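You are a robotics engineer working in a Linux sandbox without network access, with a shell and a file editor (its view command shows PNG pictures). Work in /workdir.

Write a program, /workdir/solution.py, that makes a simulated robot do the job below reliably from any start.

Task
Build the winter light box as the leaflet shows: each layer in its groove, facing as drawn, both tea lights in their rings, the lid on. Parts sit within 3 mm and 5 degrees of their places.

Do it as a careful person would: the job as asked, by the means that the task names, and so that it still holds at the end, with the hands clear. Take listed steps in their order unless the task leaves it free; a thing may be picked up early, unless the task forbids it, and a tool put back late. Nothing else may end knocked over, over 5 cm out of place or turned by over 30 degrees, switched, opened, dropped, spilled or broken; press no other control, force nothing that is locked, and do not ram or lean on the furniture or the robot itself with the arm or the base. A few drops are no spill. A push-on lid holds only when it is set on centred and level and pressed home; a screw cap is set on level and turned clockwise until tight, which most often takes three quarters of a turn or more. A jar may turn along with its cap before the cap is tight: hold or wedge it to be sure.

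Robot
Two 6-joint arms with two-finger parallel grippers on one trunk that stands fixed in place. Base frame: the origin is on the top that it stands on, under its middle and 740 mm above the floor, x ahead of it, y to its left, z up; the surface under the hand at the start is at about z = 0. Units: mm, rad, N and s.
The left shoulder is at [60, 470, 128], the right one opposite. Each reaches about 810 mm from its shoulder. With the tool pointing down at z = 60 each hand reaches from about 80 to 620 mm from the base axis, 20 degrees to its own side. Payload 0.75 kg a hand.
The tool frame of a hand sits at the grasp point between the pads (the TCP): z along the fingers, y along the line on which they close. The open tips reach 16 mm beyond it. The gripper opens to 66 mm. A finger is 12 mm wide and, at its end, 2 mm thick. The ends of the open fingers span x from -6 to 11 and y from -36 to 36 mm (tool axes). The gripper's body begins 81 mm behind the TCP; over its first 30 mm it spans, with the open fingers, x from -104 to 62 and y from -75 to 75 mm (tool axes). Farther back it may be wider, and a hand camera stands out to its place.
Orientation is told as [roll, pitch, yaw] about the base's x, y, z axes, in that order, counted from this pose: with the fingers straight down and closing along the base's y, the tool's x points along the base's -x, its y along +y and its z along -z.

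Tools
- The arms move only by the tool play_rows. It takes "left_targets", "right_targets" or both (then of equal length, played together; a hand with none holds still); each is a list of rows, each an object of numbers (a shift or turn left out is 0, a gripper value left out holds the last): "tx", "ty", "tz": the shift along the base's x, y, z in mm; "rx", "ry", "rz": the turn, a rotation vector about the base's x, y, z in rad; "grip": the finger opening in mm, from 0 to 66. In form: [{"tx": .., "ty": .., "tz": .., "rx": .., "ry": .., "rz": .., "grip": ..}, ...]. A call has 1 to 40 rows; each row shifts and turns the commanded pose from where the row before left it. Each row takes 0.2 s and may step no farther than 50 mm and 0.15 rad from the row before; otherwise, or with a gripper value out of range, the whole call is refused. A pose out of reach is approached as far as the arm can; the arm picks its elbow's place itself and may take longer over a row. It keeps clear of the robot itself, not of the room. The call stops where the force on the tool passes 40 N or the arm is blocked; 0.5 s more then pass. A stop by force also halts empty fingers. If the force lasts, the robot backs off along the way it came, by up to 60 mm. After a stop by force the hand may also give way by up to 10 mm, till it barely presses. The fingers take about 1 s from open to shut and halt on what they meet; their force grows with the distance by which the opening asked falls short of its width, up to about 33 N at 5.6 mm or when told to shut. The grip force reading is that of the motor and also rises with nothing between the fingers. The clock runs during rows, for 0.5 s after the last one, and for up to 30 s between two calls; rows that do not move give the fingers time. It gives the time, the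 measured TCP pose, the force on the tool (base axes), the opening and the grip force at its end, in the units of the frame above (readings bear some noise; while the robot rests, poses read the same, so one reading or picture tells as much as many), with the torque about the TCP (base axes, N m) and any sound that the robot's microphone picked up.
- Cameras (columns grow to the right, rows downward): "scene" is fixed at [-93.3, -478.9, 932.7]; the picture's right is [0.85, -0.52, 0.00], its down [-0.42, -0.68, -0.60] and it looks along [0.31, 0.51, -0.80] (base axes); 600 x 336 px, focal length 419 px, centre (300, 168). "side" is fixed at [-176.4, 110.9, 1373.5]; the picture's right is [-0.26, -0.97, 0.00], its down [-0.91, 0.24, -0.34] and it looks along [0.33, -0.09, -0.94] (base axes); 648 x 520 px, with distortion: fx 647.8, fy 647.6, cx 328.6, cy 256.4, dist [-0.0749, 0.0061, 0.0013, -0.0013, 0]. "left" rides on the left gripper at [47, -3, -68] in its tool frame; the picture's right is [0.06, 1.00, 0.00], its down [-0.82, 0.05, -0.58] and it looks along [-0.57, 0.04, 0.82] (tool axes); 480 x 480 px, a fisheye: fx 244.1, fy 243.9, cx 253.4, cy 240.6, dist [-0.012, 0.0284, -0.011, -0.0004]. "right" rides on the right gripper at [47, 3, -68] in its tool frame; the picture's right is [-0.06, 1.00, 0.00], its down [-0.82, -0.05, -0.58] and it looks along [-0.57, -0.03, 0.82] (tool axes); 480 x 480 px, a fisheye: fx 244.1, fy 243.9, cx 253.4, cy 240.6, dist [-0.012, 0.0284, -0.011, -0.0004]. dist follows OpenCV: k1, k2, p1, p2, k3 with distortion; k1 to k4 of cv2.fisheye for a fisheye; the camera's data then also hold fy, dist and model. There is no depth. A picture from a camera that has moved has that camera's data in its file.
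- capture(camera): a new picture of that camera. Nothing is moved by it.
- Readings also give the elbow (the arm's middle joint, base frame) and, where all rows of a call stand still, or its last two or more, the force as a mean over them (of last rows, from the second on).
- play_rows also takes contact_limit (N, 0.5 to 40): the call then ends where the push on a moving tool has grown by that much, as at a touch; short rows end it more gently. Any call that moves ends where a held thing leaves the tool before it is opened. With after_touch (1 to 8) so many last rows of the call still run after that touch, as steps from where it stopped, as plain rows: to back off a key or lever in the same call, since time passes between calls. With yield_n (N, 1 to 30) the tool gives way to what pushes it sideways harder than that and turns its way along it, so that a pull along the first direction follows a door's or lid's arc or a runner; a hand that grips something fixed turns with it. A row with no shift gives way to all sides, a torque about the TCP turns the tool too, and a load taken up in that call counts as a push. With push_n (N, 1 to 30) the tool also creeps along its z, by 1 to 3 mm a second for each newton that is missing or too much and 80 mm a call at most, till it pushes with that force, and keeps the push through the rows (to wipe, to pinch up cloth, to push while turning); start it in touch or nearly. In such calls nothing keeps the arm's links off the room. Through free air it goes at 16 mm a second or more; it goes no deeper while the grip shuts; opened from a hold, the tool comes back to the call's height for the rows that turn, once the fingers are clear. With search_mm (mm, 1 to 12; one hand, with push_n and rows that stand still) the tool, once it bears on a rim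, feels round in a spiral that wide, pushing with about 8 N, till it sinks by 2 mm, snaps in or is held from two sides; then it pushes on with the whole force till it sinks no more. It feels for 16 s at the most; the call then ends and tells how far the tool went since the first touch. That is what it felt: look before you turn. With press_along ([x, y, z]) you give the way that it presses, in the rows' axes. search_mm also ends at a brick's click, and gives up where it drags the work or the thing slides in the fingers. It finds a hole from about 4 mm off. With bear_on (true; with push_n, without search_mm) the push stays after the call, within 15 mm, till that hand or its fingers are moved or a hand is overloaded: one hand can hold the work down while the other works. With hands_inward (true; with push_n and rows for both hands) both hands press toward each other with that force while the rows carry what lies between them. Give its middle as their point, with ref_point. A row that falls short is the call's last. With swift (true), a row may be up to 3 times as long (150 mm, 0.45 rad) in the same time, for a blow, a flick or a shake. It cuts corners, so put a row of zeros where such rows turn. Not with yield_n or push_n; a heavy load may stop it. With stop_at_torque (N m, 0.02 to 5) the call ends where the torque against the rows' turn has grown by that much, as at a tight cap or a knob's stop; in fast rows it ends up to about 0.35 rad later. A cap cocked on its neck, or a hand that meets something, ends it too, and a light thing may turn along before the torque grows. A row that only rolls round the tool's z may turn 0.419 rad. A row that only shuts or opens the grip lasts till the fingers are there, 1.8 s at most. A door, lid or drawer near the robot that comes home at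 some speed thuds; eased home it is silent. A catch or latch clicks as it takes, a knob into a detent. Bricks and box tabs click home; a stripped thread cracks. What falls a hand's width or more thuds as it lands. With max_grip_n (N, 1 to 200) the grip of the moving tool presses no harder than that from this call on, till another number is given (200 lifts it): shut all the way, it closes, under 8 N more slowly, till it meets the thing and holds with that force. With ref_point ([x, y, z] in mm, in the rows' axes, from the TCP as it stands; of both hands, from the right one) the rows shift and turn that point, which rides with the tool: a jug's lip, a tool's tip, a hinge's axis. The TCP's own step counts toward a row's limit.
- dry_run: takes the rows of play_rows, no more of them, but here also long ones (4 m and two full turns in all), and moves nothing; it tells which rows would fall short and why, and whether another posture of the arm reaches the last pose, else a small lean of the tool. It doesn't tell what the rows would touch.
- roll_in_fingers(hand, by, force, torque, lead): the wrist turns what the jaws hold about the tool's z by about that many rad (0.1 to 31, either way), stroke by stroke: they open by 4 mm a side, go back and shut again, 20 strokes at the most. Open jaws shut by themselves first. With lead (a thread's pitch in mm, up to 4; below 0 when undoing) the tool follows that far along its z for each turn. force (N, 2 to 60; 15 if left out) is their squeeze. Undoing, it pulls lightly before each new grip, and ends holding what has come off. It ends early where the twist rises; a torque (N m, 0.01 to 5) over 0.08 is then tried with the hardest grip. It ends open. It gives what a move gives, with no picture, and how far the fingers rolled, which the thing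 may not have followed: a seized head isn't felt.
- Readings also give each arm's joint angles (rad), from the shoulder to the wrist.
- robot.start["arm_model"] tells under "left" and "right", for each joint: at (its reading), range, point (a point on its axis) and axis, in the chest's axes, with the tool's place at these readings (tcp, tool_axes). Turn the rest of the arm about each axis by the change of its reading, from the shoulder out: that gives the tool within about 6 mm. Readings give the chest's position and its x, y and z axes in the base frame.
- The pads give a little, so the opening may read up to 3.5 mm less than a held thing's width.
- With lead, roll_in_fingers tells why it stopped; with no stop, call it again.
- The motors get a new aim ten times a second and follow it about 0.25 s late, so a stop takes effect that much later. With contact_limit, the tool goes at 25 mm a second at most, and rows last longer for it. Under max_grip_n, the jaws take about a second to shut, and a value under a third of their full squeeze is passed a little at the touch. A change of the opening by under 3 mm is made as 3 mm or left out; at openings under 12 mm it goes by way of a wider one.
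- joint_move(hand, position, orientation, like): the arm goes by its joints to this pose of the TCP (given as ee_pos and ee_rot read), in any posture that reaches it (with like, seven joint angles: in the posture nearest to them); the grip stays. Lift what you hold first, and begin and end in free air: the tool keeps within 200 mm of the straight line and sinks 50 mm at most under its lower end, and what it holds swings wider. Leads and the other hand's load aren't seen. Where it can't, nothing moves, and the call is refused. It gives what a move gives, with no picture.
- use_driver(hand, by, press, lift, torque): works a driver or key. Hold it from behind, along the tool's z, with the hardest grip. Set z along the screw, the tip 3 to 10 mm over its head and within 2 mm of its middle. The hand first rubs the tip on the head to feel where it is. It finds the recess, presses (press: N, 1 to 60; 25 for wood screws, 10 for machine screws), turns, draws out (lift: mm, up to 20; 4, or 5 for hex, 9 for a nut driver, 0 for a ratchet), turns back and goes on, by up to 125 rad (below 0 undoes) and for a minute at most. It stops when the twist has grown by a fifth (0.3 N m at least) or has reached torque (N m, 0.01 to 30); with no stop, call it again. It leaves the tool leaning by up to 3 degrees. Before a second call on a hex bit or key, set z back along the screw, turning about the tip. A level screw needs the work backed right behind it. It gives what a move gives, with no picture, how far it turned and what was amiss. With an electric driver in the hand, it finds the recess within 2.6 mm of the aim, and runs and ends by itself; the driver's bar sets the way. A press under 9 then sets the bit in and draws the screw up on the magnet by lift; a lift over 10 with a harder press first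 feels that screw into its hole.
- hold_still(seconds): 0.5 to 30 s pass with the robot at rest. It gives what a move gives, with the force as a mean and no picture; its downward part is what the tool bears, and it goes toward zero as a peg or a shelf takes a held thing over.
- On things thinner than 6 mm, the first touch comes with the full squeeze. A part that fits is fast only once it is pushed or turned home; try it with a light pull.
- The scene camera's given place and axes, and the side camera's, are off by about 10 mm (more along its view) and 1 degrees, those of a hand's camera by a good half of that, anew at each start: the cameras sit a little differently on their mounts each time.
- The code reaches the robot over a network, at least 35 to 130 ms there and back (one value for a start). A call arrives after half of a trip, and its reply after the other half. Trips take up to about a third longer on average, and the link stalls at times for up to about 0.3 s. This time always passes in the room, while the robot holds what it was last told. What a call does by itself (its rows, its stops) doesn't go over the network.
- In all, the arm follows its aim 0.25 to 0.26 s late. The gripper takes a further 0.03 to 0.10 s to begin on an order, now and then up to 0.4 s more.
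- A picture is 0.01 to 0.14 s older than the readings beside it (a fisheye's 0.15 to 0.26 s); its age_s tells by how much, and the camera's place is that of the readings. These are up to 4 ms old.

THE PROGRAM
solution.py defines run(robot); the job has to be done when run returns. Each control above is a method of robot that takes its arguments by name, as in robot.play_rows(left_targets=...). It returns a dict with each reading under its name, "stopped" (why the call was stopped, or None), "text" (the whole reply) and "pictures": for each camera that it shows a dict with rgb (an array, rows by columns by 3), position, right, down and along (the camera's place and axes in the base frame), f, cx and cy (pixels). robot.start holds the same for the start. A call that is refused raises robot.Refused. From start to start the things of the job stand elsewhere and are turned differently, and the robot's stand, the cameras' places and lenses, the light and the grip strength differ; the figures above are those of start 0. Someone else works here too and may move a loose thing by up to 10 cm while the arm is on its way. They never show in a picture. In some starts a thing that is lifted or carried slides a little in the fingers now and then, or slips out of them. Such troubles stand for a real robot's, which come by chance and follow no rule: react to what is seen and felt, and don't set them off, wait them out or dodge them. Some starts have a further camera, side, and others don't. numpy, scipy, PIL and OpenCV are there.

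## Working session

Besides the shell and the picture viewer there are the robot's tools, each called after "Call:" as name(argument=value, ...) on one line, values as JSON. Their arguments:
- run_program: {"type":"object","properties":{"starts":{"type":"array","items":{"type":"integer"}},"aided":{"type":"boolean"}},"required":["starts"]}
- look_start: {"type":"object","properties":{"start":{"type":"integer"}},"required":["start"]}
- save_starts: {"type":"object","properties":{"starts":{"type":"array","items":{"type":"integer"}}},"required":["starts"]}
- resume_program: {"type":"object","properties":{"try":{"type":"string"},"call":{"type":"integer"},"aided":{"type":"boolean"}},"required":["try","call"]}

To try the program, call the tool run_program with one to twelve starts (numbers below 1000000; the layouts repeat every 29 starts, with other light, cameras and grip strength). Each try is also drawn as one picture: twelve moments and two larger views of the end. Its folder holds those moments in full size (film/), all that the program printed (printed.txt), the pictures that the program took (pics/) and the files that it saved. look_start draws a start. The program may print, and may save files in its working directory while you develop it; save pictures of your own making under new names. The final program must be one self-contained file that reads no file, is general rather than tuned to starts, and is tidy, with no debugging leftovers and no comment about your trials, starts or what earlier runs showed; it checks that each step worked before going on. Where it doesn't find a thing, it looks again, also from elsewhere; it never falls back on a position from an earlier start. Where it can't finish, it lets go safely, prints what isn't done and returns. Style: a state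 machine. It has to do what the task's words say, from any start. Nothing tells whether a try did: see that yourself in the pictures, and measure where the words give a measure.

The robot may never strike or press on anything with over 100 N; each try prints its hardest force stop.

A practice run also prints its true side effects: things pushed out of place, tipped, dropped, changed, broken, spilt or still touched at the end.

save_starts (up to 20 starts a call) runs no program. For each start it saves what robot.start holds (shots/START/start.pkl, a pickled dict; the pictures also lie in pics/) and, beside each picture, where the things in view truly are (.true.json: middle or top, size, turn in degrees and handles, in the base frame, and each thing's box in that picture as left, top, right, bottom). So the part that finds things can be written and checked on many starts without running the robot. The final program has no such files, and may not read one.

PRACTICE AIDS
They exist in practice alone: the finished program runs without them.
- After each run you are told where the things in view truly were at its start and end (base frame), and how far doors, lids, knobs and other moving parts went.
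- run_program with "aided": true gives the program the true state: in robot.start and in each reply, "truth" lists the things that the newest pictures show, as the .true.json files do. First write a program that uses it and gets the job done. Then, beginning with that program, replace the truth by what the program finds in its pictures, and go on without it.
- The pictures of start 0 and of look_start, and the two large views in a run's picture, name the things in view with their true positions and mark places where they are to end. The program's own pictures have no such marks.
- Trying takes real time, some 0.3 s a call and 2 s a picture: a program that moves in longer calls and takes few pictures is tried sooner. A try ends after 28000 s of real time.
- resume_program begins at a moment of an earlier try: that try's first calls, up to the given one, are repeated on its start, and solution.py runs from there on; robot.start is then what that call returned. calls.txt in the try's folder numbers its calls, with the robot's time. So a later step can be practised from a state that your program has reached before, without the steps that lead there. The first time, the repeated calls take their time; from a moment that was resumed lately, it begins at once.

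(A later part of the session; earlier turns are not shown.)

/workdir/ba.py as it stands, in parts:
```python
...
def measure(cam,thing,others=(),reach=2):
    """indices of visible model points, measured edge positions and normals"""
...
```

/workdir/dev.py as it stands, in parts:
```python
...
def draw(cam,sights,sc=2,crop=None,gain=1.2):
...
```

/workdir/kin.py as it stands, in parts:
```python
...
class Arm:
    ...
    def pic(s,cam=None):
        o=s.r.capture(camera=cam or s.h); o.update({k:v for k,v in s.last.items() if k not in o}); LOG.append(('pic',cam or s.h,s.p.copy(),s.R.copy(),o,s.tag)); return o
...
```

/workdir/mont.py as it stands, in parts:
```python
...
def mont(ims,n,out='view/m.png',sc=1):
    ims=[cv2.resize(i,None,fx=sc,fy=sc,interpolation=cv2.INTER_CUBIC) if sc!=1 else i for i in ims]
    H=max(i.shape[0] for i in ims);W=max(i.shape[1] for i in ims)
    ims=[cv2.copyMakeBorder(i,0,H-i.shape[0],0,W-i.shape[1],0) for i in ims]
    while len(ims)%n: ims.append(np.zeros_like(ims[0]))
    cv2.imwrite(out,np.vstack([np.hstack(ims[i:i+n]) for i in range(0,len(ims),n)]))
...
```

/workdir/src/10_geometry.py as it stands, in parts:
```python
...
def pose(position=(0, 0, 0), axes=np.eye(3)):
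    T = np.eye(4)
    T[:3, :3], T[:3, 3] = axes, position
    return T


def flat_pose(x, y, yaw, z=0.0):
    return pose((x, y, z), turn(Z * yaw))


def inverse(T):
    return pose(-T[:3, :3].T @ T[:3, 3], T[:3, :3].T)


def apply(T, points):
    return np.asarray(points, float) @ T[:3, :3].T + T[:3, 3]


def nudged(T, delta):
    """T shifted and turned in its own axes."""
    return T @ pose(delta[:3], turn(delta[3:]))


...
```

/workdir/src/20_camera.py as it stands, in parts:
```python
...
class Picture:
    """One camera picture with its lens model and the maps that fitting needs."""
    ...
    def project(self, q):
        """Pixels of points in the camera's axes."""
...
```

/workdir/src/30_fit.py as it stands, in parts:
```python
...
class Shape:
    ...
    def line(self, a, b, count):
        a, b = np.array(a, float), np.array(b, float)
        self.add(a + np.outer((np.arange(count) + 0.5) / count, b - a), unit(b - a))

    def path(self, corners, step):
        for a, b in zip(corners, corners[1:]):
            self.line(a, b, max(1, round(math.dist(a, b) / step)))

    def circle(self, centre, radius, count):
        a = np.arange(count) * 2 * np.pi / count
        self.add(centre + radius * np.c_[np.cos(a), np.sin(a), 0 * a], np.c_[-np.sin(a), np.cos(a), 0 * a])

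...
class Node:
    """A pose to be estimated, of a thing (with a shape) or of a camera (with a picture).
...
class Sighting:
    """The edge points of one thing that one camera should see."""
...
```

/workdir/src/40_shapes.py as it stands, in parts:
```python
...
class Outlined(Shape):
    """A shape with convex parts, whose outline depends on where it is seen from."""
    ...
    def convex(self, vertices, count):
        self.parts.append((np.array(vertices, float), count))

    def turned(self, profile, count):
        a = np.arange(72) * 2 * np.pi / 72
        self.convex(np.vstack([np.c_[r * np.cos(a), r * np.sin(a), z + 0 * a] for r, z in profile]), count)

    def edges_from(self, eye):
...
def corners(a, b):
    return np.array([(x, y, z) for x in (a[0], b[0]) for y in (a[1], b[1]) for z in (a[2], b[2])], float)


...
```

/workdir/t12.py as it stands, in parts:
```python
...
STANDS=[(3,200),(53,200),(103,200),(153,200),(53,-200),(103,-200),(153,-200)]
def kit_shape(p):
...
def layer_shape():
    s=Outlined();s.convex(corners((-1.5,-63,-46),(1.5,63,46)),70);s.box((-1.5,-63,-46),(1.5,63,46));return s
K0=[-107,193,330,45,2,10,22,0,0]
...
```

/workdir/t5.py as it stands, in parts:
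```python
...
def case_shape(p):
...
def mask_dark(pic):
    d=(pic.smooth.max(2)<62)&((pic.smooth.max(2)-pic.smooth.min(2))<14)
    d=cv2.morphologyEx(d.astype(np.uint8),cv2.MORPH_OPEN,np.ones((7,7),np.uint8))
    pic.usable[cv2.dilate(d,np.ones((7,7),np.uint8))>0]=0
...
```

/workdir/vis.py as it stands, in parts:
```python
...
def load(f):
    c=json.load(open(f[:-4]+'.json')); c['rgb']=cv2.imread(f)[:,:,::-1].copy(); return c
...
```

```bash
cd /workdir && cat kin.py dev.py ba.py mont.py t8.py t9.py t12.py
```

```text
import math, pickle
import numpy as np
from scipy.spatial.transform import Rotation as Ro
np.set_printoptions(precision=2,suppress=True,linewidth=200)
R0=np.diag([-1.,1,-1])
def rot(rpy): return Ro.from_euler('xyz',rpy).as_matrix()@R0
def E(yaw,tilt=0,roll=0):
    return Ro.from_euler('z',yaw,degrees=True).as_matrix()@Ro.from_euler('y',-tilt,degrees=True).as_matrix()@Ro.from_euler('x',roll,degrees=True).as_matrix()@R0
JI=[0,1,3,4,5,6]
def fk(h,q):
    s=1 if h=='left' else -1
    axes=np.array([[0,0,-s],[0,1,0],[0,1,0],[0,0,-s],[0,1,0],[0,0,-s]],float)
    offs=np.array([[60,470*s,128],[0,0,0],[59.55,0,300],[0,0,200],[0,0,100],[0,0,100]],float)
    R=np.eye(3);p=np.zeros(3);ax=[];pt=[]
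    for w,o,a in zip(axes,offs,q):
        p=p+R@o;ax.append(R@w);pt.append(p);R=R@Ro.from_rotvec(w*a).as_matrix()
    p=p+R@[0,0,99.7];ax=np.array(ax)
    return p,R,np.vstack([np.cross(ax,p-np.array(pt)).T,ax.T])
def ik(h,q,p,R):
    for i in range(30):
        a,b,Jm=fk(h,q);d=np.linalg.solve(Jm,np.r_[p-a,Ro.from_matrix(R@b.T).as_rotvec()])
        q=q+d/max(1,abs(d).max()/0.3)
        if abs(d).max()<1e-7:break
    return q
LOG=[]
class Arm:
    def __init__(s,robot,h):
        s.r=robot;s.h=h;s.last=robot.start
        s.p=np.array(robot.start[h+'_ee_pos']);s.R=rot(robot.start[h+'_ee_rot']);s.tag=''
    def q(s): return np.array(s.last[s.h+'_joint angles'])[JI]
    def go(s,p,R,step=30,grip=None,still=0,**kw):
        d=np.array(p,float)-s.p; w=Ro.from_matrix(R@s.R.T).as_rotvec()
        n=max(1,int(math.ceil(max(np.linalg.norm(d)/step,np.linalg.norm(w)/0.12))))
        row=dict(zip(('tx','ty','tz','rx','ry','rz'),map(float,np.r_[d,w]/n)))
        if grip is not None: row['grip']=grip
        o=s.r.play_rows(**{s.h+'_targets':[row]*n+[{}]*still},**kw)
        s.p=np.array(p,float);s.R=R;s.last=o
        if o['stopped']: print(s.tag,o['stopped'])
        LOG.append(('move',s.h,s.p.copy(),R.copy(),o,s.tag))
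        return o
    def pic(s,cam=None):
        o=s.r.capture(camera=cam or s.h); o.update({k:v for k,v in s.last.items() if k not in o}); LOG.append(('pic',cam or s.h,s.p.copy(),s.R.copy(),o,s.tag)); return o
def thing(robot,name): return [t for t in robot.start['truth'] if name in t['name']]
import glob,pickle,sys,time,json
for _f in sorted(glob.glob('/workdir/src/*.py')): exec(compile(open(_f).read(),_f,'exec'))
from mont import mont
np.set_printoptions(precision=2,suppress=True,linewidth=200)
def draw(cam,sights,sc=2,crop=None,gain=1.2):
    im=cv2.resize(np.clip(cam.picture.rgb[:,:,::-1]*gain,0,255).astype(np.uint8),None,fx=sc,fy=sc,interpolation=cv2.INTER_CUBIC)
    for s in sights:
        if s.camera is not cam or not len(s.points): continue
        uv,n,_=s.linearise([])
        hit=getattr(s,'hit',np.ones(len(uv),bool))
        for (u,v),k in zip((uv+.5)*sc-.5,hit): cv2.circle(im,(int(round(u*4)),int(round(v*4))),4,(0,255,0) if k else (255,0,255),-1,cv2.LINE_AA,2)
    if crop: im=im[crop[1]*sc:crop[3]*sc,crop[0]*sc:crop[2]*sc]
    return im
def deg(d): return np.r_[d[:3],np.degrees(d[3:])]
from dev import *
from scipy.optimize import least_squares
def measure(cam,thing,others=(),reach=2):
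    """indices of visible model points, measured edge positions and normals"""
    s=Sighting(cam,thing,others)
    allp=thing.shape.edges_from(apply(inverse(thing.world),cam.world[:3,3]))[0]
    idx=np.array([np.argmin(np.abs(allp-p).sum(1)) for p in s.points],int)
    if not len(idx): return idx,np.zeros((0,2)),np.zeros((0,2)),np.zeros(0)
    uv,n,_=s.linearise([])
    st,S,col=cam.picture.profiles(uv,n,reach+1)
    b,h,a=S[:,:-2],S[:,1:-1],S[:,2:]
    c=h/(col[:,1:-1].mean(2)+25);pk=(h>b)&(h>=a)&(a>0)&(b>0)
    f=st[1:-1]+.25*(b-a)/np.minimum(b-2*h+a,-1e-6)
    w=pk*c*c/(c*c+.07**2)*np.exp(-.5*(np.where(pk,f,0)/(reach/1.5))**2)
    j=w.argmax(1);r=np.arange(len(j));ok=w[r,j]>.2
    return idx[ok],(uv+n*f[r,j][:,None])[ok],n[ok],w[r,j][ok]
def ba(shapefn,p,cams,T=np.eye(4),others=(),freecam=True,intr=False,iters=4,sig=3.,reach=2,freeobj=False):
    p0=np.array(p,float);p=p0.copy();K=np.zeros(3)
    for it in range(iters):
        th=Node(T,shape=shapefn(p));M=[measure(c,th,others,reach) for c in cams]
        n=len(p)
        def res(x):
            sh=shapefn(x[:n]);out=[(x[:n]-p0)/sig*.3,x[n:n+3]*(0.001 if intr else 100)]
            for i,(c,(idx,m,nr,w)) in enumerate(zip(cams,M)):
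                Tc=nudged(c.T,x[n+3+6*i:n+9+6*i]*[1,1,1,.01,.01,.01]) if freecam else c.T
                P=sh.edges_from(apply(inverse(T),c.T[:3,3]))[0]
                uv=c.picture.project(apply(inverse(Tc)@T,P[idx]))
                uv=(uv-c.picture.centre)*(1+x[n]/244)+c.picture.centre+x[n+1:n+3]
                out.append(((uv-m)*nr).sum(1))
                if freecam: out.append(x[n+3+6*i:n+9+6*i]*.02)
            return np.concatenate(out)
        r=least_squares(res,np.r_[p,K,np.zeros(6*len(cams)*freecam)],loss='cauchy',f_scale=.3,max_nfev=15)
        p=r.x[:n]
        if freecam:
            for i,c in enumerate(cams): c.T=nudged(c.T,r.x[n+3+6*i:n+9+6*i]*[1,1,1,.01,.01,.01])
        print(p,r.x[n:n+3],'med',np.median(abs(r.fun)).round(3))
    return p
import cv2,numpy as np,sys
def mont(ims,n,out='view/m.png',sc=1):
    ims=[cv2.resize(i,None,fx=sc,fy=sc,interpolation=cv2.INTER_CUBIC) if sc!=1 else i for i in ims]
    H=max(i.shape[0] for i in ims);W=max(i.shape[1] for i in ims)
    ims=[cv2.copyMakeBorder(i,0,H-i.shape[0],0,W-i.shape[1],0) for i in ims]
    while len(ims)%n: ims.append(np.zeros_like(ims[0]))
    cv2.imwrite(out,np.vstack([np.hstack(ims[i:i+n]) for i in range(0,len(ims),n)]))
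if __name__=='__main__':
    n=int(sys.argv[1]);sc=float(sys.argv[2]);ims=[]
    for f in sys.argv[3:]:
        i=cv2.imread(f);cv2.putText(i,f.split('/')[-1][:-4],(2,12),0,0.4,(0,255,255),1);ims.append(i)
    mont(ims,n,sc=sc)
from ba import *
import kin
def mount0(h):
    s=1 if h=='left' else -1
    al=unit(np.array([-0.574,0.0347*s,0.818]));r=np.array([0.06*s,0.998,0]);r=unit(r-al*(r@al))
    return pose((47.1,-2.85*s,-68.25),np.array([r,np.cross(al,r),al]).T)
L=pickle.load(open('runs/005_start0/log.pkl','rb'))
FP=[(o['left_opening'],Picture(o['pictures'][h])) for k,h,p,R,o,tag in L if k=='pic' and tag=='fingers']
M=mount0('left')
def tri(obs):
    def res(x): return np.concatenate([FP[0][1].project(apply(inverse(M),[x[0],sg*(x[1]+w/2),x[2]]))-uv for sg,w,uv in obs])
    r=least_squares(res,[0,0,-10.]);return r.x,abs(r.fun).max()
def c(a,b,ox=0,oy=0): return ((a-ox+.5)/2-.5,(b-oy+.5)/2-.5+180)
if __name__=='__main__':
  for name,pts in dict(tipnear=[(334,72),(671,88),(1397,76),(1533,83)],tipfar=[(341,113),(659,128),(1399,116),(1524,124)],base=[(239,497),(745,497),(1329,520),(1590,525)],bend=[(50,205),(935,228),(1125,232),(1800,246)],apex=[(303,155),(698,169),(1378,163),(1549,168)],wbase=[(215,490),(775,493),(1311,519),(1608,521)]).items():
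    print(name,tri([(-1,66,c(*pts[0])),(1,66,c(*pts[1])),(-1,25,c(*pts[2],960)),(1,25,c(*pts[3],960))]))
from ba import *
from t8 import mount0,FP
def lines(p):
    return [((6.0,p[0],p[1]),(-1.0,p[2],p[3]),6),((p[4],p[5],15),(p[6],p[7],-52),24),((p[8],p[9],16),(p[10],p[11],-26),20),((p[12],p[13],-8),(p[14],p[15],-50),10)]
def finger_shape(p,w):
    s=Shape()
    for k in(1,-1):
        f=lambda a:np.array([a[0],k*(a[1]+w/2),a[2]])
        for a,b,n in lines(p): s.line(f(a),f(b),n)
    return s
P0=np.array([.3,18.6,-.1,17.5,-2.9,.06,-27.5,7.05,8.25,1.9,16.4,21,-1.5,2.65,-16.8,6.95])
if __name__=='__main__':
    groups=[('left',[(w,p) for w,p in FP[:4]])]
    for s in range(1,40):
        st=pickle.load(open(f'shots/{s}/start.pkl','rb'))
        for h in('left','right'): groups.append((h,[(66,Picture(st['pictures'][h]))]))
    p=P0.copy();D=np.zeros((len(groups),6));n=len(p)
    from scipy.sparse import lil_matrix
    for it in range(3):
        meas=[];sup=[]
        for gi,(h,pics) in enumerate(groups):
            m=Node(nudged(mount0(h),D[gi]),spread(5,.6))
            cams=[Node(np.eye(4),picture=pic,parent=m) for w,pic in pics];ths=[Node(np.eye(4),shape=finger_shape(p,w)) for w,pic in pics]
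            S=[Sighting(c,t) for c,t in zip(cams,ths)]
            if it in(0,):
                m.T=mount0(h);search(m,S,((6,800),(3,400),(1.5,300)))
            refine([m],S,[mount0(h)]);D[gi]=offset(mount0(h),m.T);sup.append(S[0].support)
            for (w,pic),t in zip(pics,ths): meas.append((gi,h,w,pic)+measure(Node(m.T,picture=pic),t,reach=3 if it<2 else 2))
        def res(x):
            sh={w:finger_shape(x[:n],w).points for w in set(m[2] for m in meas)};d=x[n:].reshape(-1,6)*[1,1,1,.01,.01,.01]
            out=[(((pic.project(apply(inverse(nudged(mount0(h),d[gi])),sh[w][idx]))-m)*nr).sum(1))*(3 if gi==0 else 1) for gi,h,w,pic,idx,m,nr,_ in meas]
            return np.concatenate(out+[(d/[5,5,5,.0105,.0105,.0105]).ravel()*.3,(x[:n]-P0)*.03])
        N=sum(len(m[4]) for m in meas);Sp=lil_matrix((N+D.size+n,n+D.size));r0=0
        for m in meas: Sp[r0:r0+len(m[4]),:n]=1;Sp[r0:r0+len(m[4]),n+6*m[0]:n+6*m[0]+6]=1;r0+=len(m[4])
        for i in range(D.size):Sp[N+i,n+i]=1
        for i in range(n):Sp[N+D.size+i,i]=1
        r=least_squares(res,np.r_[p,(D/[1,1,1,.01,.01,.01]).ravel()],jac_sparsity=Sp,loss='soft_l1',f_scale=.4,max_nfev=25,x_scale='jac')
        p=r.x[:n];D=r.x[n:].reshape(-1,6)*[1,1,1,.01,.01,.01]
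        print(np.mean(sup),np.sort(sup)[:8],np.median(abs(r.fun)),p,deg(D.mean(0)),deg(D.std(0)),deg(D[0]))
    pickle.dump((p,D),open('finger.pkl','wb'))
from ba import *
from t5 import mask_dark
import kin
STANDS=[(3,200),(53,200),(103,200),(153,200),(53,-200),(103,-200),(153,-200)]
def kit_shape(p):
    x0,x1,yb,sl,si,so,sz,dx,dy=p
    s=Shape()
    s.line((x0,-yb,6),(x0,yb,6),40);s.line((x1,-yb,6),(x1,yb,6),40)
    for k in(1,-1): s.line((x0,k*yb,6),(x1,k*yb,6),25)
    for x,y in STANDS:
        x+=dx;y+=np.sign(y)*dy
        for k in(1,-1):
            s.box((x+k*si,y-sl,6),(x+k*so,y+sl,sz))
            s.line((x+k*so,y-sl,sz),(x+k*so,y+sl,sz),8);s.line((x+k*si,y-sl,sz),(x+k*si,y+sl,sz),4)
            for e in(-sl,sl): s.line((x+k*si,y+e,sz),(x+k*so,y+e,sz),2)
    return s
def layer_shape():
    s=Outlined();s.convex(corners((-1.5,-63,-46),(1.5,63,46)),70);s.box((-1.5,-63,-46),(1.5,63,46));return s
K0=[-107,193,330,45,2,10,22,0,0]
if __name__=='__main__':
  out=[]
  for run in('004','005','006'):
    L=pickle.load(open(f'runs/{run}_start0/log.pkl','rb'))
    case=Node(pose((225,30,0)),shape=case_shape());kit=Node(pose((225,30,0)),shape=kit_shape(K0))
    lay=[Node(pose((225+x,30+y,52)),shape=layer_shape()) for x,y in STANDS];allt=[case,kit]+lay
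    for i,e in enumerate(L):
        k,h,p,R,o=e[:5];tag=e[5] if len(e)>5 else ''
        if k!='pic' or tag in('cart0','cart1','cart2','joint') or (tag=='fingers' and o[h+'_opening']<60):continue
        mv=L[i-1][4]
        pic=Picture(o['pictures'][h]);mask_dark(pic)
        cam=Node(pic.stated,spread(7,3.),picture=pic)
        use=allt if run!='004' or i<19 else allt[1:]
        search(cam,[Sighting(cam,t,allt) for t in use])
        refine([cam],[Sighting(cam,t,allt) for t in use],[pic.stated]);S=[Sighting(cam,t,allt) for t in use];C=refine([cam],S,[pic.stated],(1,.7,.7))
        n=sum(len(s.points) for s in S);sup=sum(s.support*len(s.points) for s in S)/max(n,1)
        print(run,i,h,tag,deg(offset(pic.stated,cam.T)),deg(np.sqrt(np.diag(C))).max().round(2),n,round(sup,2))
        out.append(dict(run=run,i=i,h=h,tag=tag,pic=o['pictures'][h],T=cam.T,C=C,sup=sup,n=n,mv={k:v for k,v in mv.items() if k!='pictures'}))
  pickle.dump(out,open('views0.pkl','wb'))
```

View /workdir/start0/pics/000_scene.png

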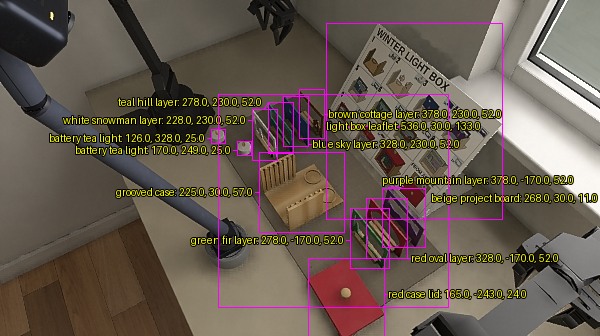

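```bash
cd /workdir && cat solution.py | tail -60; python -c "
import pickle
V=pickle.load(open('views0.pkl','rb'))
for v in V: print(v['run'],v['i'],v['h'],v['tag'],v['T'][:3,3].round(0),round(v['sup'],2),v['n'])
"; cat summ2.py t5.py | head -60; python -c "
import json;print(json.dumps(json.load(open('shots/0/pics/000_scene.true.json')),indent=0)[:2500])" 2>/dev/null || ls shots/0 shots/0/pics
```

```text
R0=np.diag([-1.,1,-1])
def rot(rpy): return Ro.from_euler('xyz',rpy).as_matrix()@R0
def E(yaw,tilt=0,roll=0):
    return Ro.from_euler('z',yaw,degrees=True).as_matrix()@Ro.from_euler('y',-tilt,degrees=True).as_matrix()@Ro.from_euler('x',roll,degrees=True).as_matrix()@R0
JI=[0,1,3,4,5,6]
def fk(h,q):
    s=1 if h=='left' else -1
    axes=np.array([[0,0,-s],[0,1,0],[0,1,0],[0,0,-s],[0,1,0],[0,0,-s]],float)
    offs=np.array([[60,470*s,128],[0,0,0],[59.55,0,300],[0,0,200],[0,0,100],[0,0,100]],float)
    R=np.eye(3);p=np.zeros(3);ax=[];pt=[]
    for w,o,a in zip(axes,offs,q):
        p=p+R@o;ax.append(R@w);pt.append(p);R=R@Ro.from_rotvec(w*a).as_matrix()
    p=p+R@[0,0,99.7];ax=np.array(ax)
    return p,R,np.vstack([np.cross(ax,p-np.array(pt)).T,ax.T])
def ik(h,q,p,R):
    for i in range(30):
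        a,b,Jm=fk(h,q);d=np.linalg.solve(Jm,np.r_[p-a,Ro.from_matrix(R@b.T).as_rotvec()])
        q=q+d/max(1,abs(d).max()/0.3)
        if abs(d).max()<1e-7:break
    return q
LOG=[]
class Arm:
    def __init__(s,robot,h):
        s.r=robot;s.h=h;s.last=robot.start
        s.p=np.array(robot.start[h+'_ee_pos']);s.R=rot(robot.start[h+'_ee_rot']);s.tag=''
    def q(s): return np.array(s.last[s.h+'_joint angles'])[JI]
    def go(s,p,R,step=30,grip=None,still=0,**kw):
        d=np.array(p,float)-s.p; w=Ro.from_matrix(R@s.R.T).as_rotvec()
        n=max(1,int(math.ceil(max(np.linalg.norm(d)/step,np.linalg.norm(w)/0.12))))
        row=dict(zip(('tx','ty','tz','rx','ry','rz'),map(float,np.r_[d,w]/n)))
        if grip is not None: row['grip']=grip
        o=s.r.play_rows(**{s.h+'_targets':[row]*n+[{}]*still},**kw)
        s.p=np.array(p,float);s.R=R;s.last=o
        if o['stopped']: print(s.tag,o['stopped'])
        LOG.append(('move',s.h,s.p.copy(),R.copy(),o,s.tag))
        return o
    def pic(s,cam=None):
        o=s.r.capture(camera=cam or s.h); o.update({k:v for k,v in s.last.items() if k not in o}); LOG.append(('pic',cam or s.h,s.p.copy(),s.R.copy(),o,s.tag)); return o
def thing(robot,name): return [t for t in robot.start['truth'] if name in t['name']]
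def run(robot):
    c=thing(robot,'grooved')[0]['centre'];c=np.array([c[0],c[1],0.])
    L=Arm(robot,'left');Rr=Arm(robot,'right')
    Rr.tag=L.tag='fingers'
    Rr.go([300,-350,260],E(0))
    for g in (66,38,20,3,66):
        Rr.go(Rr.p,Rr.R,grip=g,still=6);Rr.pic()
    Rr.tag=L.tag='body'
    L.go([300,170,250],E(0),still=2)
    Rr.go([300,-30,300],E(90,55),still=2);Rr.pic()
    L.go([300,170,250],E(-90),still=2);Rr.pic()
    L.go([300,230,250],E(-45),still=2)
    Rr.tag=L.tag='lid'
    lid=np.array(thing(robot,'lid')[0]['centre']);lid[2]=0
    for p,R in [([0,0,200],E(90,0)),([0,0,110],E(90,0)),([0,-40,80],E(90,20)),([0,-110,60],E(90,35)),([20,0,100],E(45,0)),([20,0,90],E(0,0)),([20,0,200],E(0,0)),([100,50,200],E(0,0)),([200,50,200],E(45,0)),([150,70,150],E(90,25)),([100,70,260],E(90,0))]:
        Rr.go(lid+p,R,still=2);Rr.pic()
    Rr.go([300,-350,260],E(0))
    Rr.tag=L.tag='light'
    for p,R in [([170,249,200],E(-90,0)),([170,249,90],E(-90,0)),([170,249,65],E(-90,0)),([165,280,80],E(-90,30)),([170,249,150],E(-90,0)),([250,260,150],E(-90,25)),([353,260,140],E(-90,25)),([353,260,250],E(-90,0)),([300,230,200],E(-20,0)),([200,230,200],E(0,0))]:
        L.go(p,R,still=2);L.pic()
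    pickle.dump(LOG,open('log.pkl','wb'))
004 1 left  [272. 233. 305.] 0.94 635
004 3 left  [371. 159. 244.] 0.92 156
004 5 left  [365. 158. 180.] 0.78 92
004 7 left  [375.  72. 234.] 0.86 147
004 9 left  [364.  64. 167.] 0.67 76
004 11 left  [333. 117. 209.] 0.92 463
004 13 left  [205.  75. 227.] 0.9 764
004 15 left  [196.  85. 215.] 0.89 743
004 17 left  [195.  86. 197.] 0.91 702
004 19 left  [193. 126. 182.] 0.81 216
004 21 left  [195.  88. 261.] 0.81 280
004 23 left  [199. 101. 241.] 0.87 182
004 25 left  [196. 280. 228.] 0.95 456
004 27 left  [271. 289. 200.] 0.94 548
004 29 left  [158. 230. 194.] 0.88 197
004 31 left  [121. 227. 135.] 0.86 147
004 33 left  [152. 228. 258.] 0.89 312
004 37 right  [378. -93. 239.] 0.91 128
004 39 right  [368. -93. 172.] 0.7 87
004 41 right  [327. -90. 209.] 0.95 216
004 43 right  [ 208. -156.  190.] 0.83 138
004 45 right  [ 162. -158.  141.] 0.88 125
004 47 right  [ 214. -220.  226.] 0.77 441
004 49 right  [183. -21. 218.] 0.83 224
004 51 right  [192. -38. 238.] 0.79 245
005 2 left fingers [273. 228. 323.] 0.95 691
005 12 left fingers [274. 226. 323.] 0.94 686
005 14 left approach [196. 143. 255.] 0.92 705
005 175 left geom [196.  88. 214.] 0.89 735
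005 177 left geom [242.  56. 213.] 0.93 760
005 179 left geom [177.  80. 190.] 0.88 614
005 181 left geom [233.  80. 213.] 0.9 737
005 183 left geom [231.  47. 210.] 0.95 706
005 185 left geom [154.  35. 203.] 0.91 832
005 187 left geom [335.  87. 213.] 0.92 674
005 189 left geom [292. 106. 303.] 0.91 848
005 191 left geom [259. 266. 303.] 0.93 665
006 2 right fingers [ 263. -345.  322.] 0.77 337
006 10 right fingers [ 262. -338.  329.] 0.74 331
006 13 right body [ 292. -112.  294.] 0.83 607
006 15 right body [ 291. -112.  295.] 0.83 602
006 18 right lid [ 155. -292.  264.] 0.85 862
006 20 right lid [ 153. -293.  177.] 0.79 703
006 22 right lid [ 152. -349.  125.] 0.81 576
006 24 right lid [ 154. -417.   94.] 0.79 447
006 26 right lid [ 142. -260.  168.] 0.75 464
006 28 right lid [ 137. -222.  160.] 0.7 132
006 30 right lid [ 137. -224.  265.] 0.8 350
006 32 right lid [ 217. -173.  267.] 0.85 492
006 34 right lid [ 323. -210.  265.] 0.86 532
006 36 right lid [ 303. -230.  189.] 0.82 778
006 38 right lid [ 254. -211.  326.] 0.81 1058
006 41 left light [173. 303. 270.] 0.91 943
006 43 left light [173. 305. 163.] 0.9 588
006 45 left light [172. 304. 138.] 0.88 471
006 47 left light [162. 362. 112.] 0.8 329
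006 49 left light [170. 308. 219.] 0.86 810
006 51 left light [247. 339. 190.] 0.88 853
006 53 left light [346. 339. 176.] 0.88 770
006 55 left light [351. 318. 318.] 0.89 915
006 57 left light [254. 246. 263.] 0.89 698
006 59 left light [153. 227. 265.] 0.92 659
import json,glob,os,pickle
import numpy as np
def truth(s):
    T={}
    for c in ['side','scene','left','right']:
        f=f'shots/{s}/pics/000_{c}.true.json'
        if os.path.exists(f):
            for t in json.load(open(f))['things']:
                T[(t['name'],tuple(t['centre']))]=t
    return list(T.values())
if __name__=='__main__':
  for s in range(0,40):
    T=truth(s)
    st=pickle.load(open(f'shots/{s}/start.pkl','rb'))
    c=[t for t in T if 'blue' in t['name']][0]
    c0=np.array(c['centre'][:2])-[103,200]
    def rel(t): return tuple(int(v) for v in np.array(t['centre'][:2])-c0)
    if s>=16: print(s,'case',c0,c['yaw'],'L',[(rel(t),t['tilt']) for t in T if 'tea l' in t['name']],'lid',[(rel(t),t['yaw'],t['tilt']) for t in T if 'lid' in t['name']], 'leaf',[(rel(t),t['yaw']) for t in T if 'leaf' in t['name']],'scene',np.round(st['pictures']['scene']['position']),'side',np.round(st['pictures']['side']['position']))
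    L=sorted([(t['name'].split()[0],rel(t),int(t['yaw'])) for t in T if 'layer' in t['name']])
    if s==0: L0=L
    elif L!=L0: print('   DIFF',L)
from dev import *
def case_shape(p):
    xb,zb,g0,pitch,gw,yt,yw,cw,ch,rx,ry,ri,ro,rz=p
    s=Shape();top=107
    s.box((-80,-70,6),(80,70,zb))
    s.line((-80,-58,zb),(-80,58,zb),20);s.line((80,-70,zb),(80,70,zb),24)
    for k in(1,-1):
        s.box((-80,k*yw,zb),(xb,k*70,top))
        s.line((xb+2,k*70,zb),(80,k*70,zb),12)
        s.line((-80,k*70,top),(xb,k*70,top),24)
        for x in(-80,xb):
            s.line((x,k*70,zb),(x,k*70,top),16);s.line((x,k*yt,zb),(x,k*yt,top-ch),16);s.line((x,k*70,top),(x,k*yw,top),2)
        e=[-80]+[g0+i*pitch+j*gw/2 for i in range(7) for j in(-1,1)]+[xb]
        for a,b in zip(e[::2],e[1::2]):
            s.box((a,k*yt,zb),(b,k*yw,top-ch));s.box((a+cw,k*yt,top-ch),(b-cw,k*yw,top))
            s.line((a+cw,k*yt,top),(b-cw,k*yt,top),2)
            s.line((a+cw,k*yt,top),(a+cw,k*yw,top),2);s.line((b-cw,k*yt,top),(b-cw,k*yw,top),2)
        for x in e[1:-1]: s.line((x,k*yt,zb+5),(x,k*yt,top-ch-1),8)
        for i in range(7): s.line((g0+i*pitch-2.5,k*yw,top),(g0+i*pitch+2.5,k*yw,top),2)
        s.circle(np.array([rx,k*ry,rz]),ri,24);s.circle(np.array([rx,k*ry,rz]),ro,24)
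    return s
def mask_dark(pic):
    d=(pic.smooth.max(2)<62)&((pic.smooth.max(2)-pic.smooth.min(2))<14)
    d=cv2.morphologyEx(d.astype(np.uint8),cv2.MORPH_OPEN,np.ones((7,7),np.uint8))
    pic.usable[cv2.dilate(d,np.ones((7,7),np.uint8))>0]=0
P0=np.array([16.7,14,-70.7,13,4,58,64,1.7,4,55,34,20,24.5,18])
if __name__=='__main__':
    L=pickle.load(open('runs/005_start0/log.pkl','rb'))
    case=Node(pose((225,30,0)),shape=case_shape(P0));ims=[];cams=[]
    for k,h,p,R,o,tag in L:
        if k!='pic' or tag not in('geom','approach'):continue
        t=time.time()
        pic=Picture(o['pictures'][h]);mask_dark(pic)
        cam=Node(pic.stated,spread(7,3.),picture=pic)
        search(cam,[Sighting(cam,case)]);d0=deg(offset(pic.stated,cam.T))
        s=Sighting(cam,case);refine([cam],[s],[pic.stated]);s=Sighting(cam,case);C=refine([cam],[s],[pic.stated],(1,.7,.7))
        print(d0,deg(offset(pic.stated,cam.T)),deg(np.sqrt(np.diag(C))),round(s.support,2),len(s.points),round(time.time()-t,2))
        ims.append(draw(cam,[s],2,(60,0,440,380)));cams.append((o['pictures'][h],cam.T))
    mont(ims[:6],3,sc=0.8);pickle.dump(cams,open('cams.pkl','wb'))
{
"time_s": 0.0,
"things": [
{
"name": "red oval layer",
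"centre": [
328.0,
-170.0,
52.0
],
"size": [
126.0,
3.0,
92.0
],
"yaw": -90.0,
"tilt": 0,
"foot_top_z": [
6.0,
98.0
],
"box": [
366,
198,
407,
258
]
},
{
"name": "white snowman layer",
"centre": [
228.0,
230.0,
52.0
],
"size": [
126.0,
3.0,
92.0
],
"yaw": -90.0,
"tilt": 0,
"foot_top_z": [
6.0,
98.0
],
"box": [
252,
109,
277,
160
]
},
{
"name": "brown cottage layer",
"centre": [
378.0,
230.0,
52.0
],
"size": [
126.0,
3.0,
92.0
],
"yaw": -90.0,
"tilt": 0,
"foot_top_z": [
6.0,
98.0
],
"box": [
299,
89,
324,
138
]
},
{
"name": "green fir layer",
"centre": [
278.0,
-170.0,
52.0
],
"size": [
126.0,
3.0,
92.0
],
"yaw": -90.0,
"tilt": 0,
"foot_top_z": [
6.0,
98.0
],
"box": [
350,
208,
389,
268
]
},
{
"name": "teal hill layer",
"centre": [
278.0,
230.0,
52.0
],
"size": [
126.0,
3.0,
92.0
],
"yaw": -90.0,
"tilt": 0,
"foot_top_z": [
6.0,
98.0
],
"box": [
268,
102,
293,
153
]
},
{
"name": "purple mountain layer",
"centre": [
378.0,
-170.0,
52.0
],
"size": [
126.0,
3.0,
92.0
],
"yaw": -90.0,
"tilt": 0,
"foot_top_z": [
6.0,
98.0
],
"box": [
382,
188,
425,
247
]
},
{
"name": "blue sky layer",
"centre": [
328.0,
230.0,
52.0
],
"size": [
126.0,
3.0,
92.0
],
"yaw": -90.0,
"tilt": 0,
"foot_top_z": [
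6.0,
98.0
],
"box": [
283,
96,
308,
146
]
},
{
"name": "battery tea light",
"centre": [
126.0,
328.0,
25.0
],
"size": [
38.0,
38.0,
37.0
],
"yaw": -6.0,
"tilt": 0,
"foot_top_z": [
6.0,
43.0
],
"box": [
211,
129,
225,
143
]
},
{
"name": "battery tea light",
"centre": [
170.0,
249.0,
25.0
],
"size": [
38.0,
38.0,
37.0
],
"yaw": 59.0,
"tilt": 0,
"foot_top_z": [
6.0,
43.0
],
"box": [
237,
141,
251,
155
]
},
{
"name": "red case lid",
"centre": [
165.0,
-243.0,
24.0
],
"size": [
148.0,
104.0,
36.0
],
"yaw": -92.0,
"tilt": 0,
"foot_top_z": [
6.0,
42.0
],
"box": [
308,
258,
384,
336
]
},
{
"name": "grooved case",
"centre": [
225.0,
30.0,
57.0
],
"size": [
140.0,
160.0,
101.0
],
"yaw": -90.0,
"tilt": 0,
"foot_top_z": [
6.0,
107.0
],
"box": [
259,
152,
344,
232
]
},
{
"name": "beige project board",
"centre": [
268.0,
30.0,
11.0
],
"size": [
660.0,
300.0,
22.0
],
"yaw": -90.0,
"tilt": 0,
"foot_top_z": [
0.0,
22.0
],
"box": [
218,
94,
448,
307
]
},
{
"name": "light box leaflet",
"centre": [
536.0,
30.0,
133.0
],
"size": [
420.0,
193.0,
265.0
],
"yaw": -90.0,
"tilt": 0,
"foot_top_z": [
0.0,
265.0
],
"box": [
326,
23,
502,
219
]
}
]
}
```

```bash
cd /workdir && cat > t13.py <<'E'
from dev import *
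V=pickle.load(open('views0.pkl','rb'))
ims=[]
for v in V:
    if v['run']=='006' and v['i'] in (20,22,24,26,43,45,47,49):
        ims.append(np.ascontiguousarray(v['pic']['rgb'][:,:,::-1]))
mont(ims,4)
E
python t13.py
```

```text
(no output)
```

View /workdir/view/m.png

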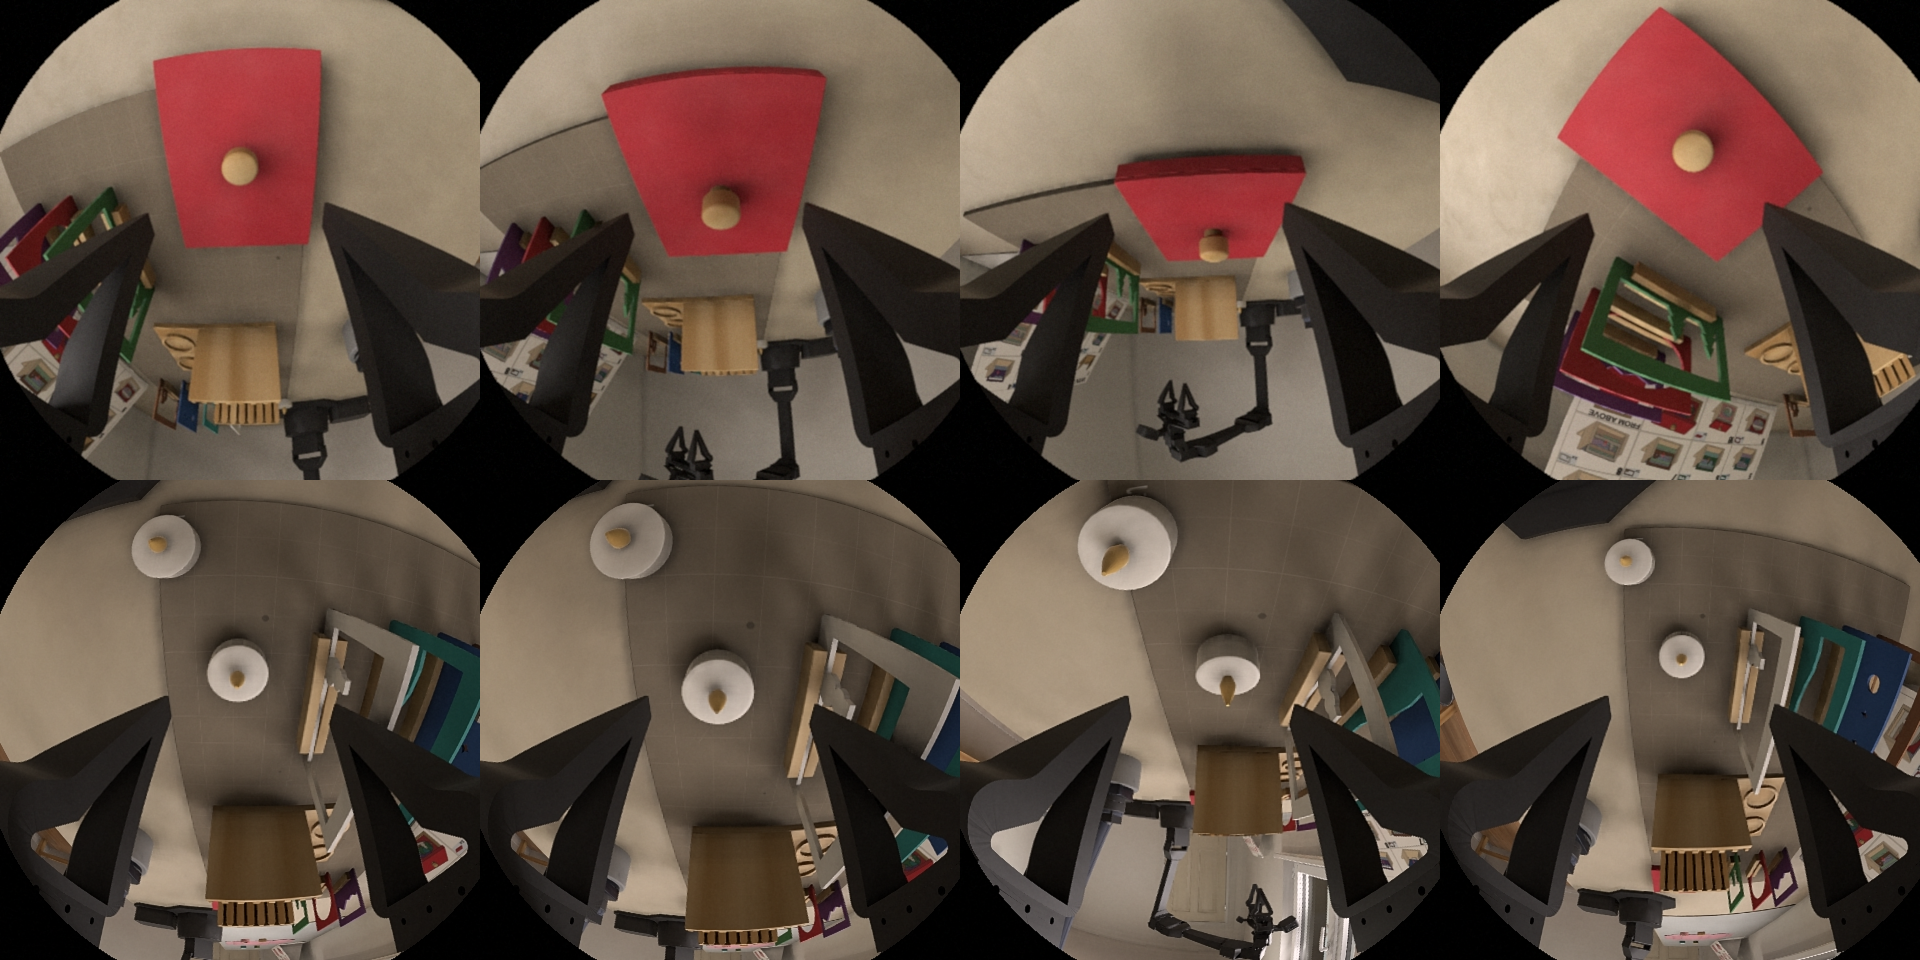

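```bash
cd /workdir && cat > t13.py <<'E'
from dev import *
V={(v['run'],v['i']):v for v in pickle.load(open('views0.pkl','rb'))}
def crop(k,P,r,sc):
    v=V[k];pic=Picture(v['pic']);u,w=pic.project(apply(inverse(v['T']),P)).astype(int)
    im=cv2.copyMakeBorder(np.ascontiguousarray(v['pic']['rgb'][:,:,::-1]),r,r,r,r,0)[w:w+2*r,u:u+2*r]
    return cv2.resize(np.clip(im*1.3,0,255).astype(np.uint8),None,fx=sc,fy=sc,interpolation=cv2.INTER_CUBIC)[::-1,::-1].copy()
ims=[crop(('006',24),(165,-243,30),30,8),crop(('006',22),(165,-243,30),30,8),crop(('006',47),(170,249,25),48,5),crop(('004',31),(170,249,25),48,5),crop(('006',24),(165+50,-243-72,12),30,8),crop(('006',24),(165-50,-243-72,12),30,8),crop(('006',47),(126,328,25),60,4),crop(('004',45),(165,-243,25),48,5)]
mont(ims,4)
E
python t13.py
```

```text
(no output)
```

View /workdir/view/m.png

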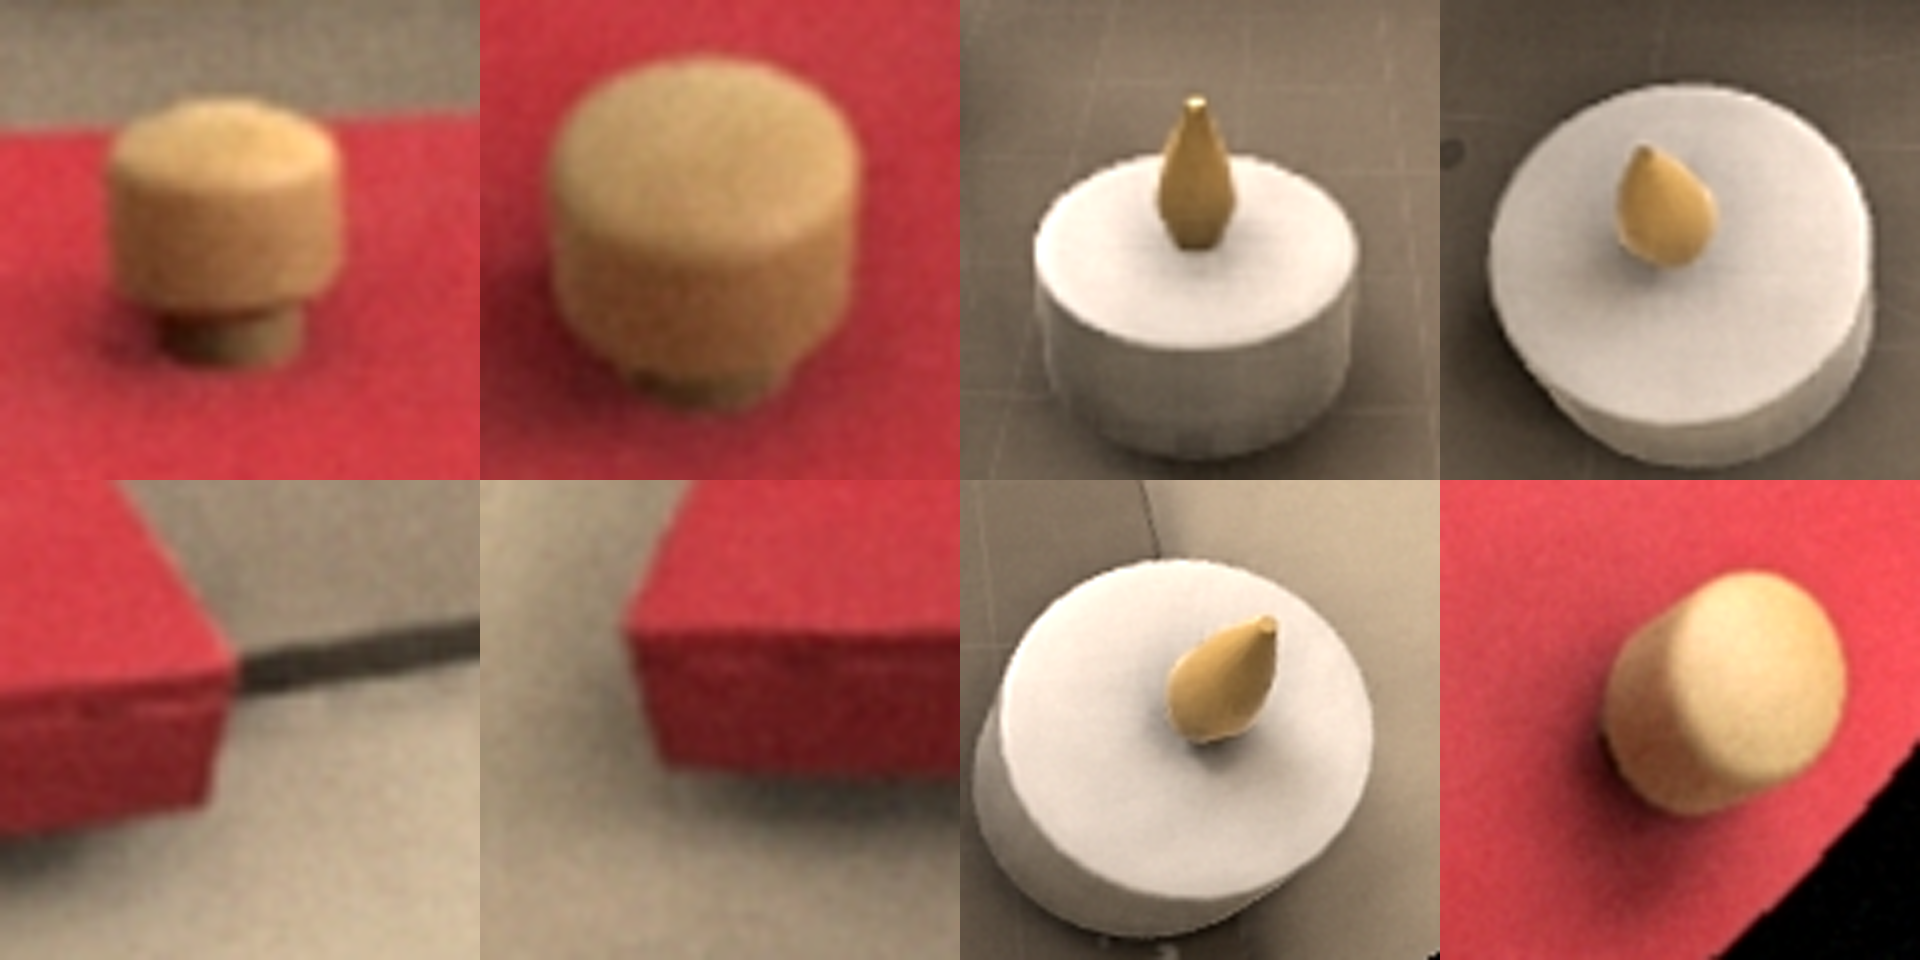

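```bash
cd /workdir && cat > t14.py <<'E'
from ba import *
from t5 import mask_dark
from t12 import kit_shape,layer_shape,STANDS,K0
from scipy.sparse import lil_matrix
V=[v for v in pickle.load(open('views0.pkl','rb')) if (v['run']=='006' and v['i']>12) or v['run']=='005']
def lid_shape(p):
    a,b,h,r,z0,z1=p
    s=Outlined();s.convex(corners((-a,-b,0),(a,b,h)),120);s.box((-a,-b,0),(a,b,h))
    s.path([(-a,-b,h),(a,-b,h),(a,b,h),(-a,b,h),(-a,-b,h)],10000)
    for k in(1,-1):
        s.line((-a,k*b,h),(a,k*b,h),20);s.line((k*a,-b,h),(k*a,b,h),16)
    s.turned([(r*.65,z0-2.5),(r,z0),(r,z1),(r*.7,z1+2),(0.1,36)],30)
    return s
def light_shape(p):
    r,h,fr,fz=p
    s=Outlined();s.turned([(r,0),(r,h)],48);s.circle(np.array([0,0,h]),r,32)
    s.turned([(2.6,h),(fr,fz),(1,37)],12)
    return s
def build(x):
    k=x[:9];c=(225,30)
    return [(pose((225,30,0)),case_shape_c),(pose((225,30,0)),kit_shape(k))]+[(pose((225+a,30+b,52)),lay_c) for a,b in STANDS]+[
      (flat_pose(x[9],x[10],np.radians(x[11]),6),lid_shape(x[12:18])),(pose((x[18],x[19],6)),light_shape(x[22:26])),(pose((x[20],x[21],6)),light_shape(x[22:26]))]
case_shape_c=case_shape();lay_c=layer_shape()
x=np.array(K0+[165,-243,-92,74,52,12,11,22,33,170,249,126,328,19,19,4,26],float);x0=x.copy();n=len(x)
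cams=[]
for v in V:
    pic=Picture(v['pic']);mask_dark(pic);cams.append(Node(v['T'],picture=pic))
for it in range(4):
    th=[Node(T,shape=s) for T,s in build(x)]
    M=[[measure(c,t,th,3 if it<2 else 2) for t in th] for c in cams]
    # linearised normal equations
    def resid(things,c,m,Tc):
        out=[]
        for (T,s),(idx,mm,nr,w) in zip(things,m):
            if not len(idx):continue
            P=s.edges_from(apply(inverse(T),c.T[:3,3]))[0]
            out.append(((c.picture.project(apply(inverse(Tc)@T,P[idx]))-mm)*nr).sum(1))
        return np.concatenate(out)
    B=build(x);Bs=[build(x+0.02*e) for e in np.eye(n)]
    Js=[];rs=[]
    for i,(c,m) in enumerate(zip(cams,M)):
        r=resid(B,c,m,c.T);J=np.zeros((len(r),n+6*len(cams)))
        for j in range(n): J[:,j]=(resid(Bs[j],c,m,c.T)-r)/0.02
        for j in range(6): J[:,n+6*i+j]=(resid(B,c,m,nudged(c.T,np.eye(6)[j]*1e-4))-r)/1e-4
        J[:,:n]=np.where(abs(J[:,:n])>10,0,J[:,:n])
        Js.append(J);rs.append(r)
    J=np.vstack(Js);r=np.concatenate(rs);d=np.zeros(J.shape[1])
    for k in range(15):
        e=r+J@d;w=1/(1+(e/(1.0 if k<5 else .3))**2)
        d=-np.linalg.solve((J.T*w)@J+np.eye(len(d))*.02,(J.T*w)@r)
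    x=x+d[:n]
    for i,c in enumerate(cams): c.T=nudged(c.T,d[n+6*i:n+6*i+6])
    print('kit',x[:9],'lid',x[9:18],'light',x[18:],np.median(abs(e)))
th=[Node(T,shape=s) for T,s in build(x)]
ims=[]
for v,c in zip(V,cams):
    v['T']=c.T
    if v['run']=='006' and v['i'] in(24,26,47,51): ims.append(draw(c,[Sighting(c,t,th) for t in th],2))
mont(ims,2)
pickle.dump(V,open('views0b.pkl','wb'))
E
time python t14.py
```

```text
kit [-107.1   192.38  330.19   44.87    2.05    9.84   21.78    0.06   -0.04] lid [ 164.8  -243.15  -92.45   73.68   51.78   12.73   10.61   20.89   32.77] light [170.06 248.96 126.23 327.67  18.73  17.81   4.43  25.07] 0.18829115659380352
kit [-107.08  192.38  330.23   44.87    2.05    9.83   21.77    0.07   -0.04] lid [ 164.79 -243.17  -92.46   73.67   51.78   12.74   10.62   20.75   32.77] light [170.06 248.96 126.22 327.67  18.74  17.74   4.42  24.55] 0.18437128695149063
kit [-107.08  192.36  330.23   44.87    2.05    9.84   21.75    0.07   -0.03] lid [ 164.78 -243.17  -92.46   73.67   51.78   12.73   10.62   20.71   32.78] light [170.06 248.96 126.22 327.68  18.74  17.72   4.44  24.27] 0.18068372850616937
kit [-107.08  192.36  330.21   44.87    2.06    9.84   21.75    0.07   -0.03] lid [ 164.78 -243.16  -92.45   73.67   51.78   12.73   10.62   20.68   32.78] light [170.06 248.96 126.21 327.68  18.74  17.71   4.44  24.2 ] 0.180618533770065
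real	0m20.993s
user	0m23.558s
sys	0m1.167s
```

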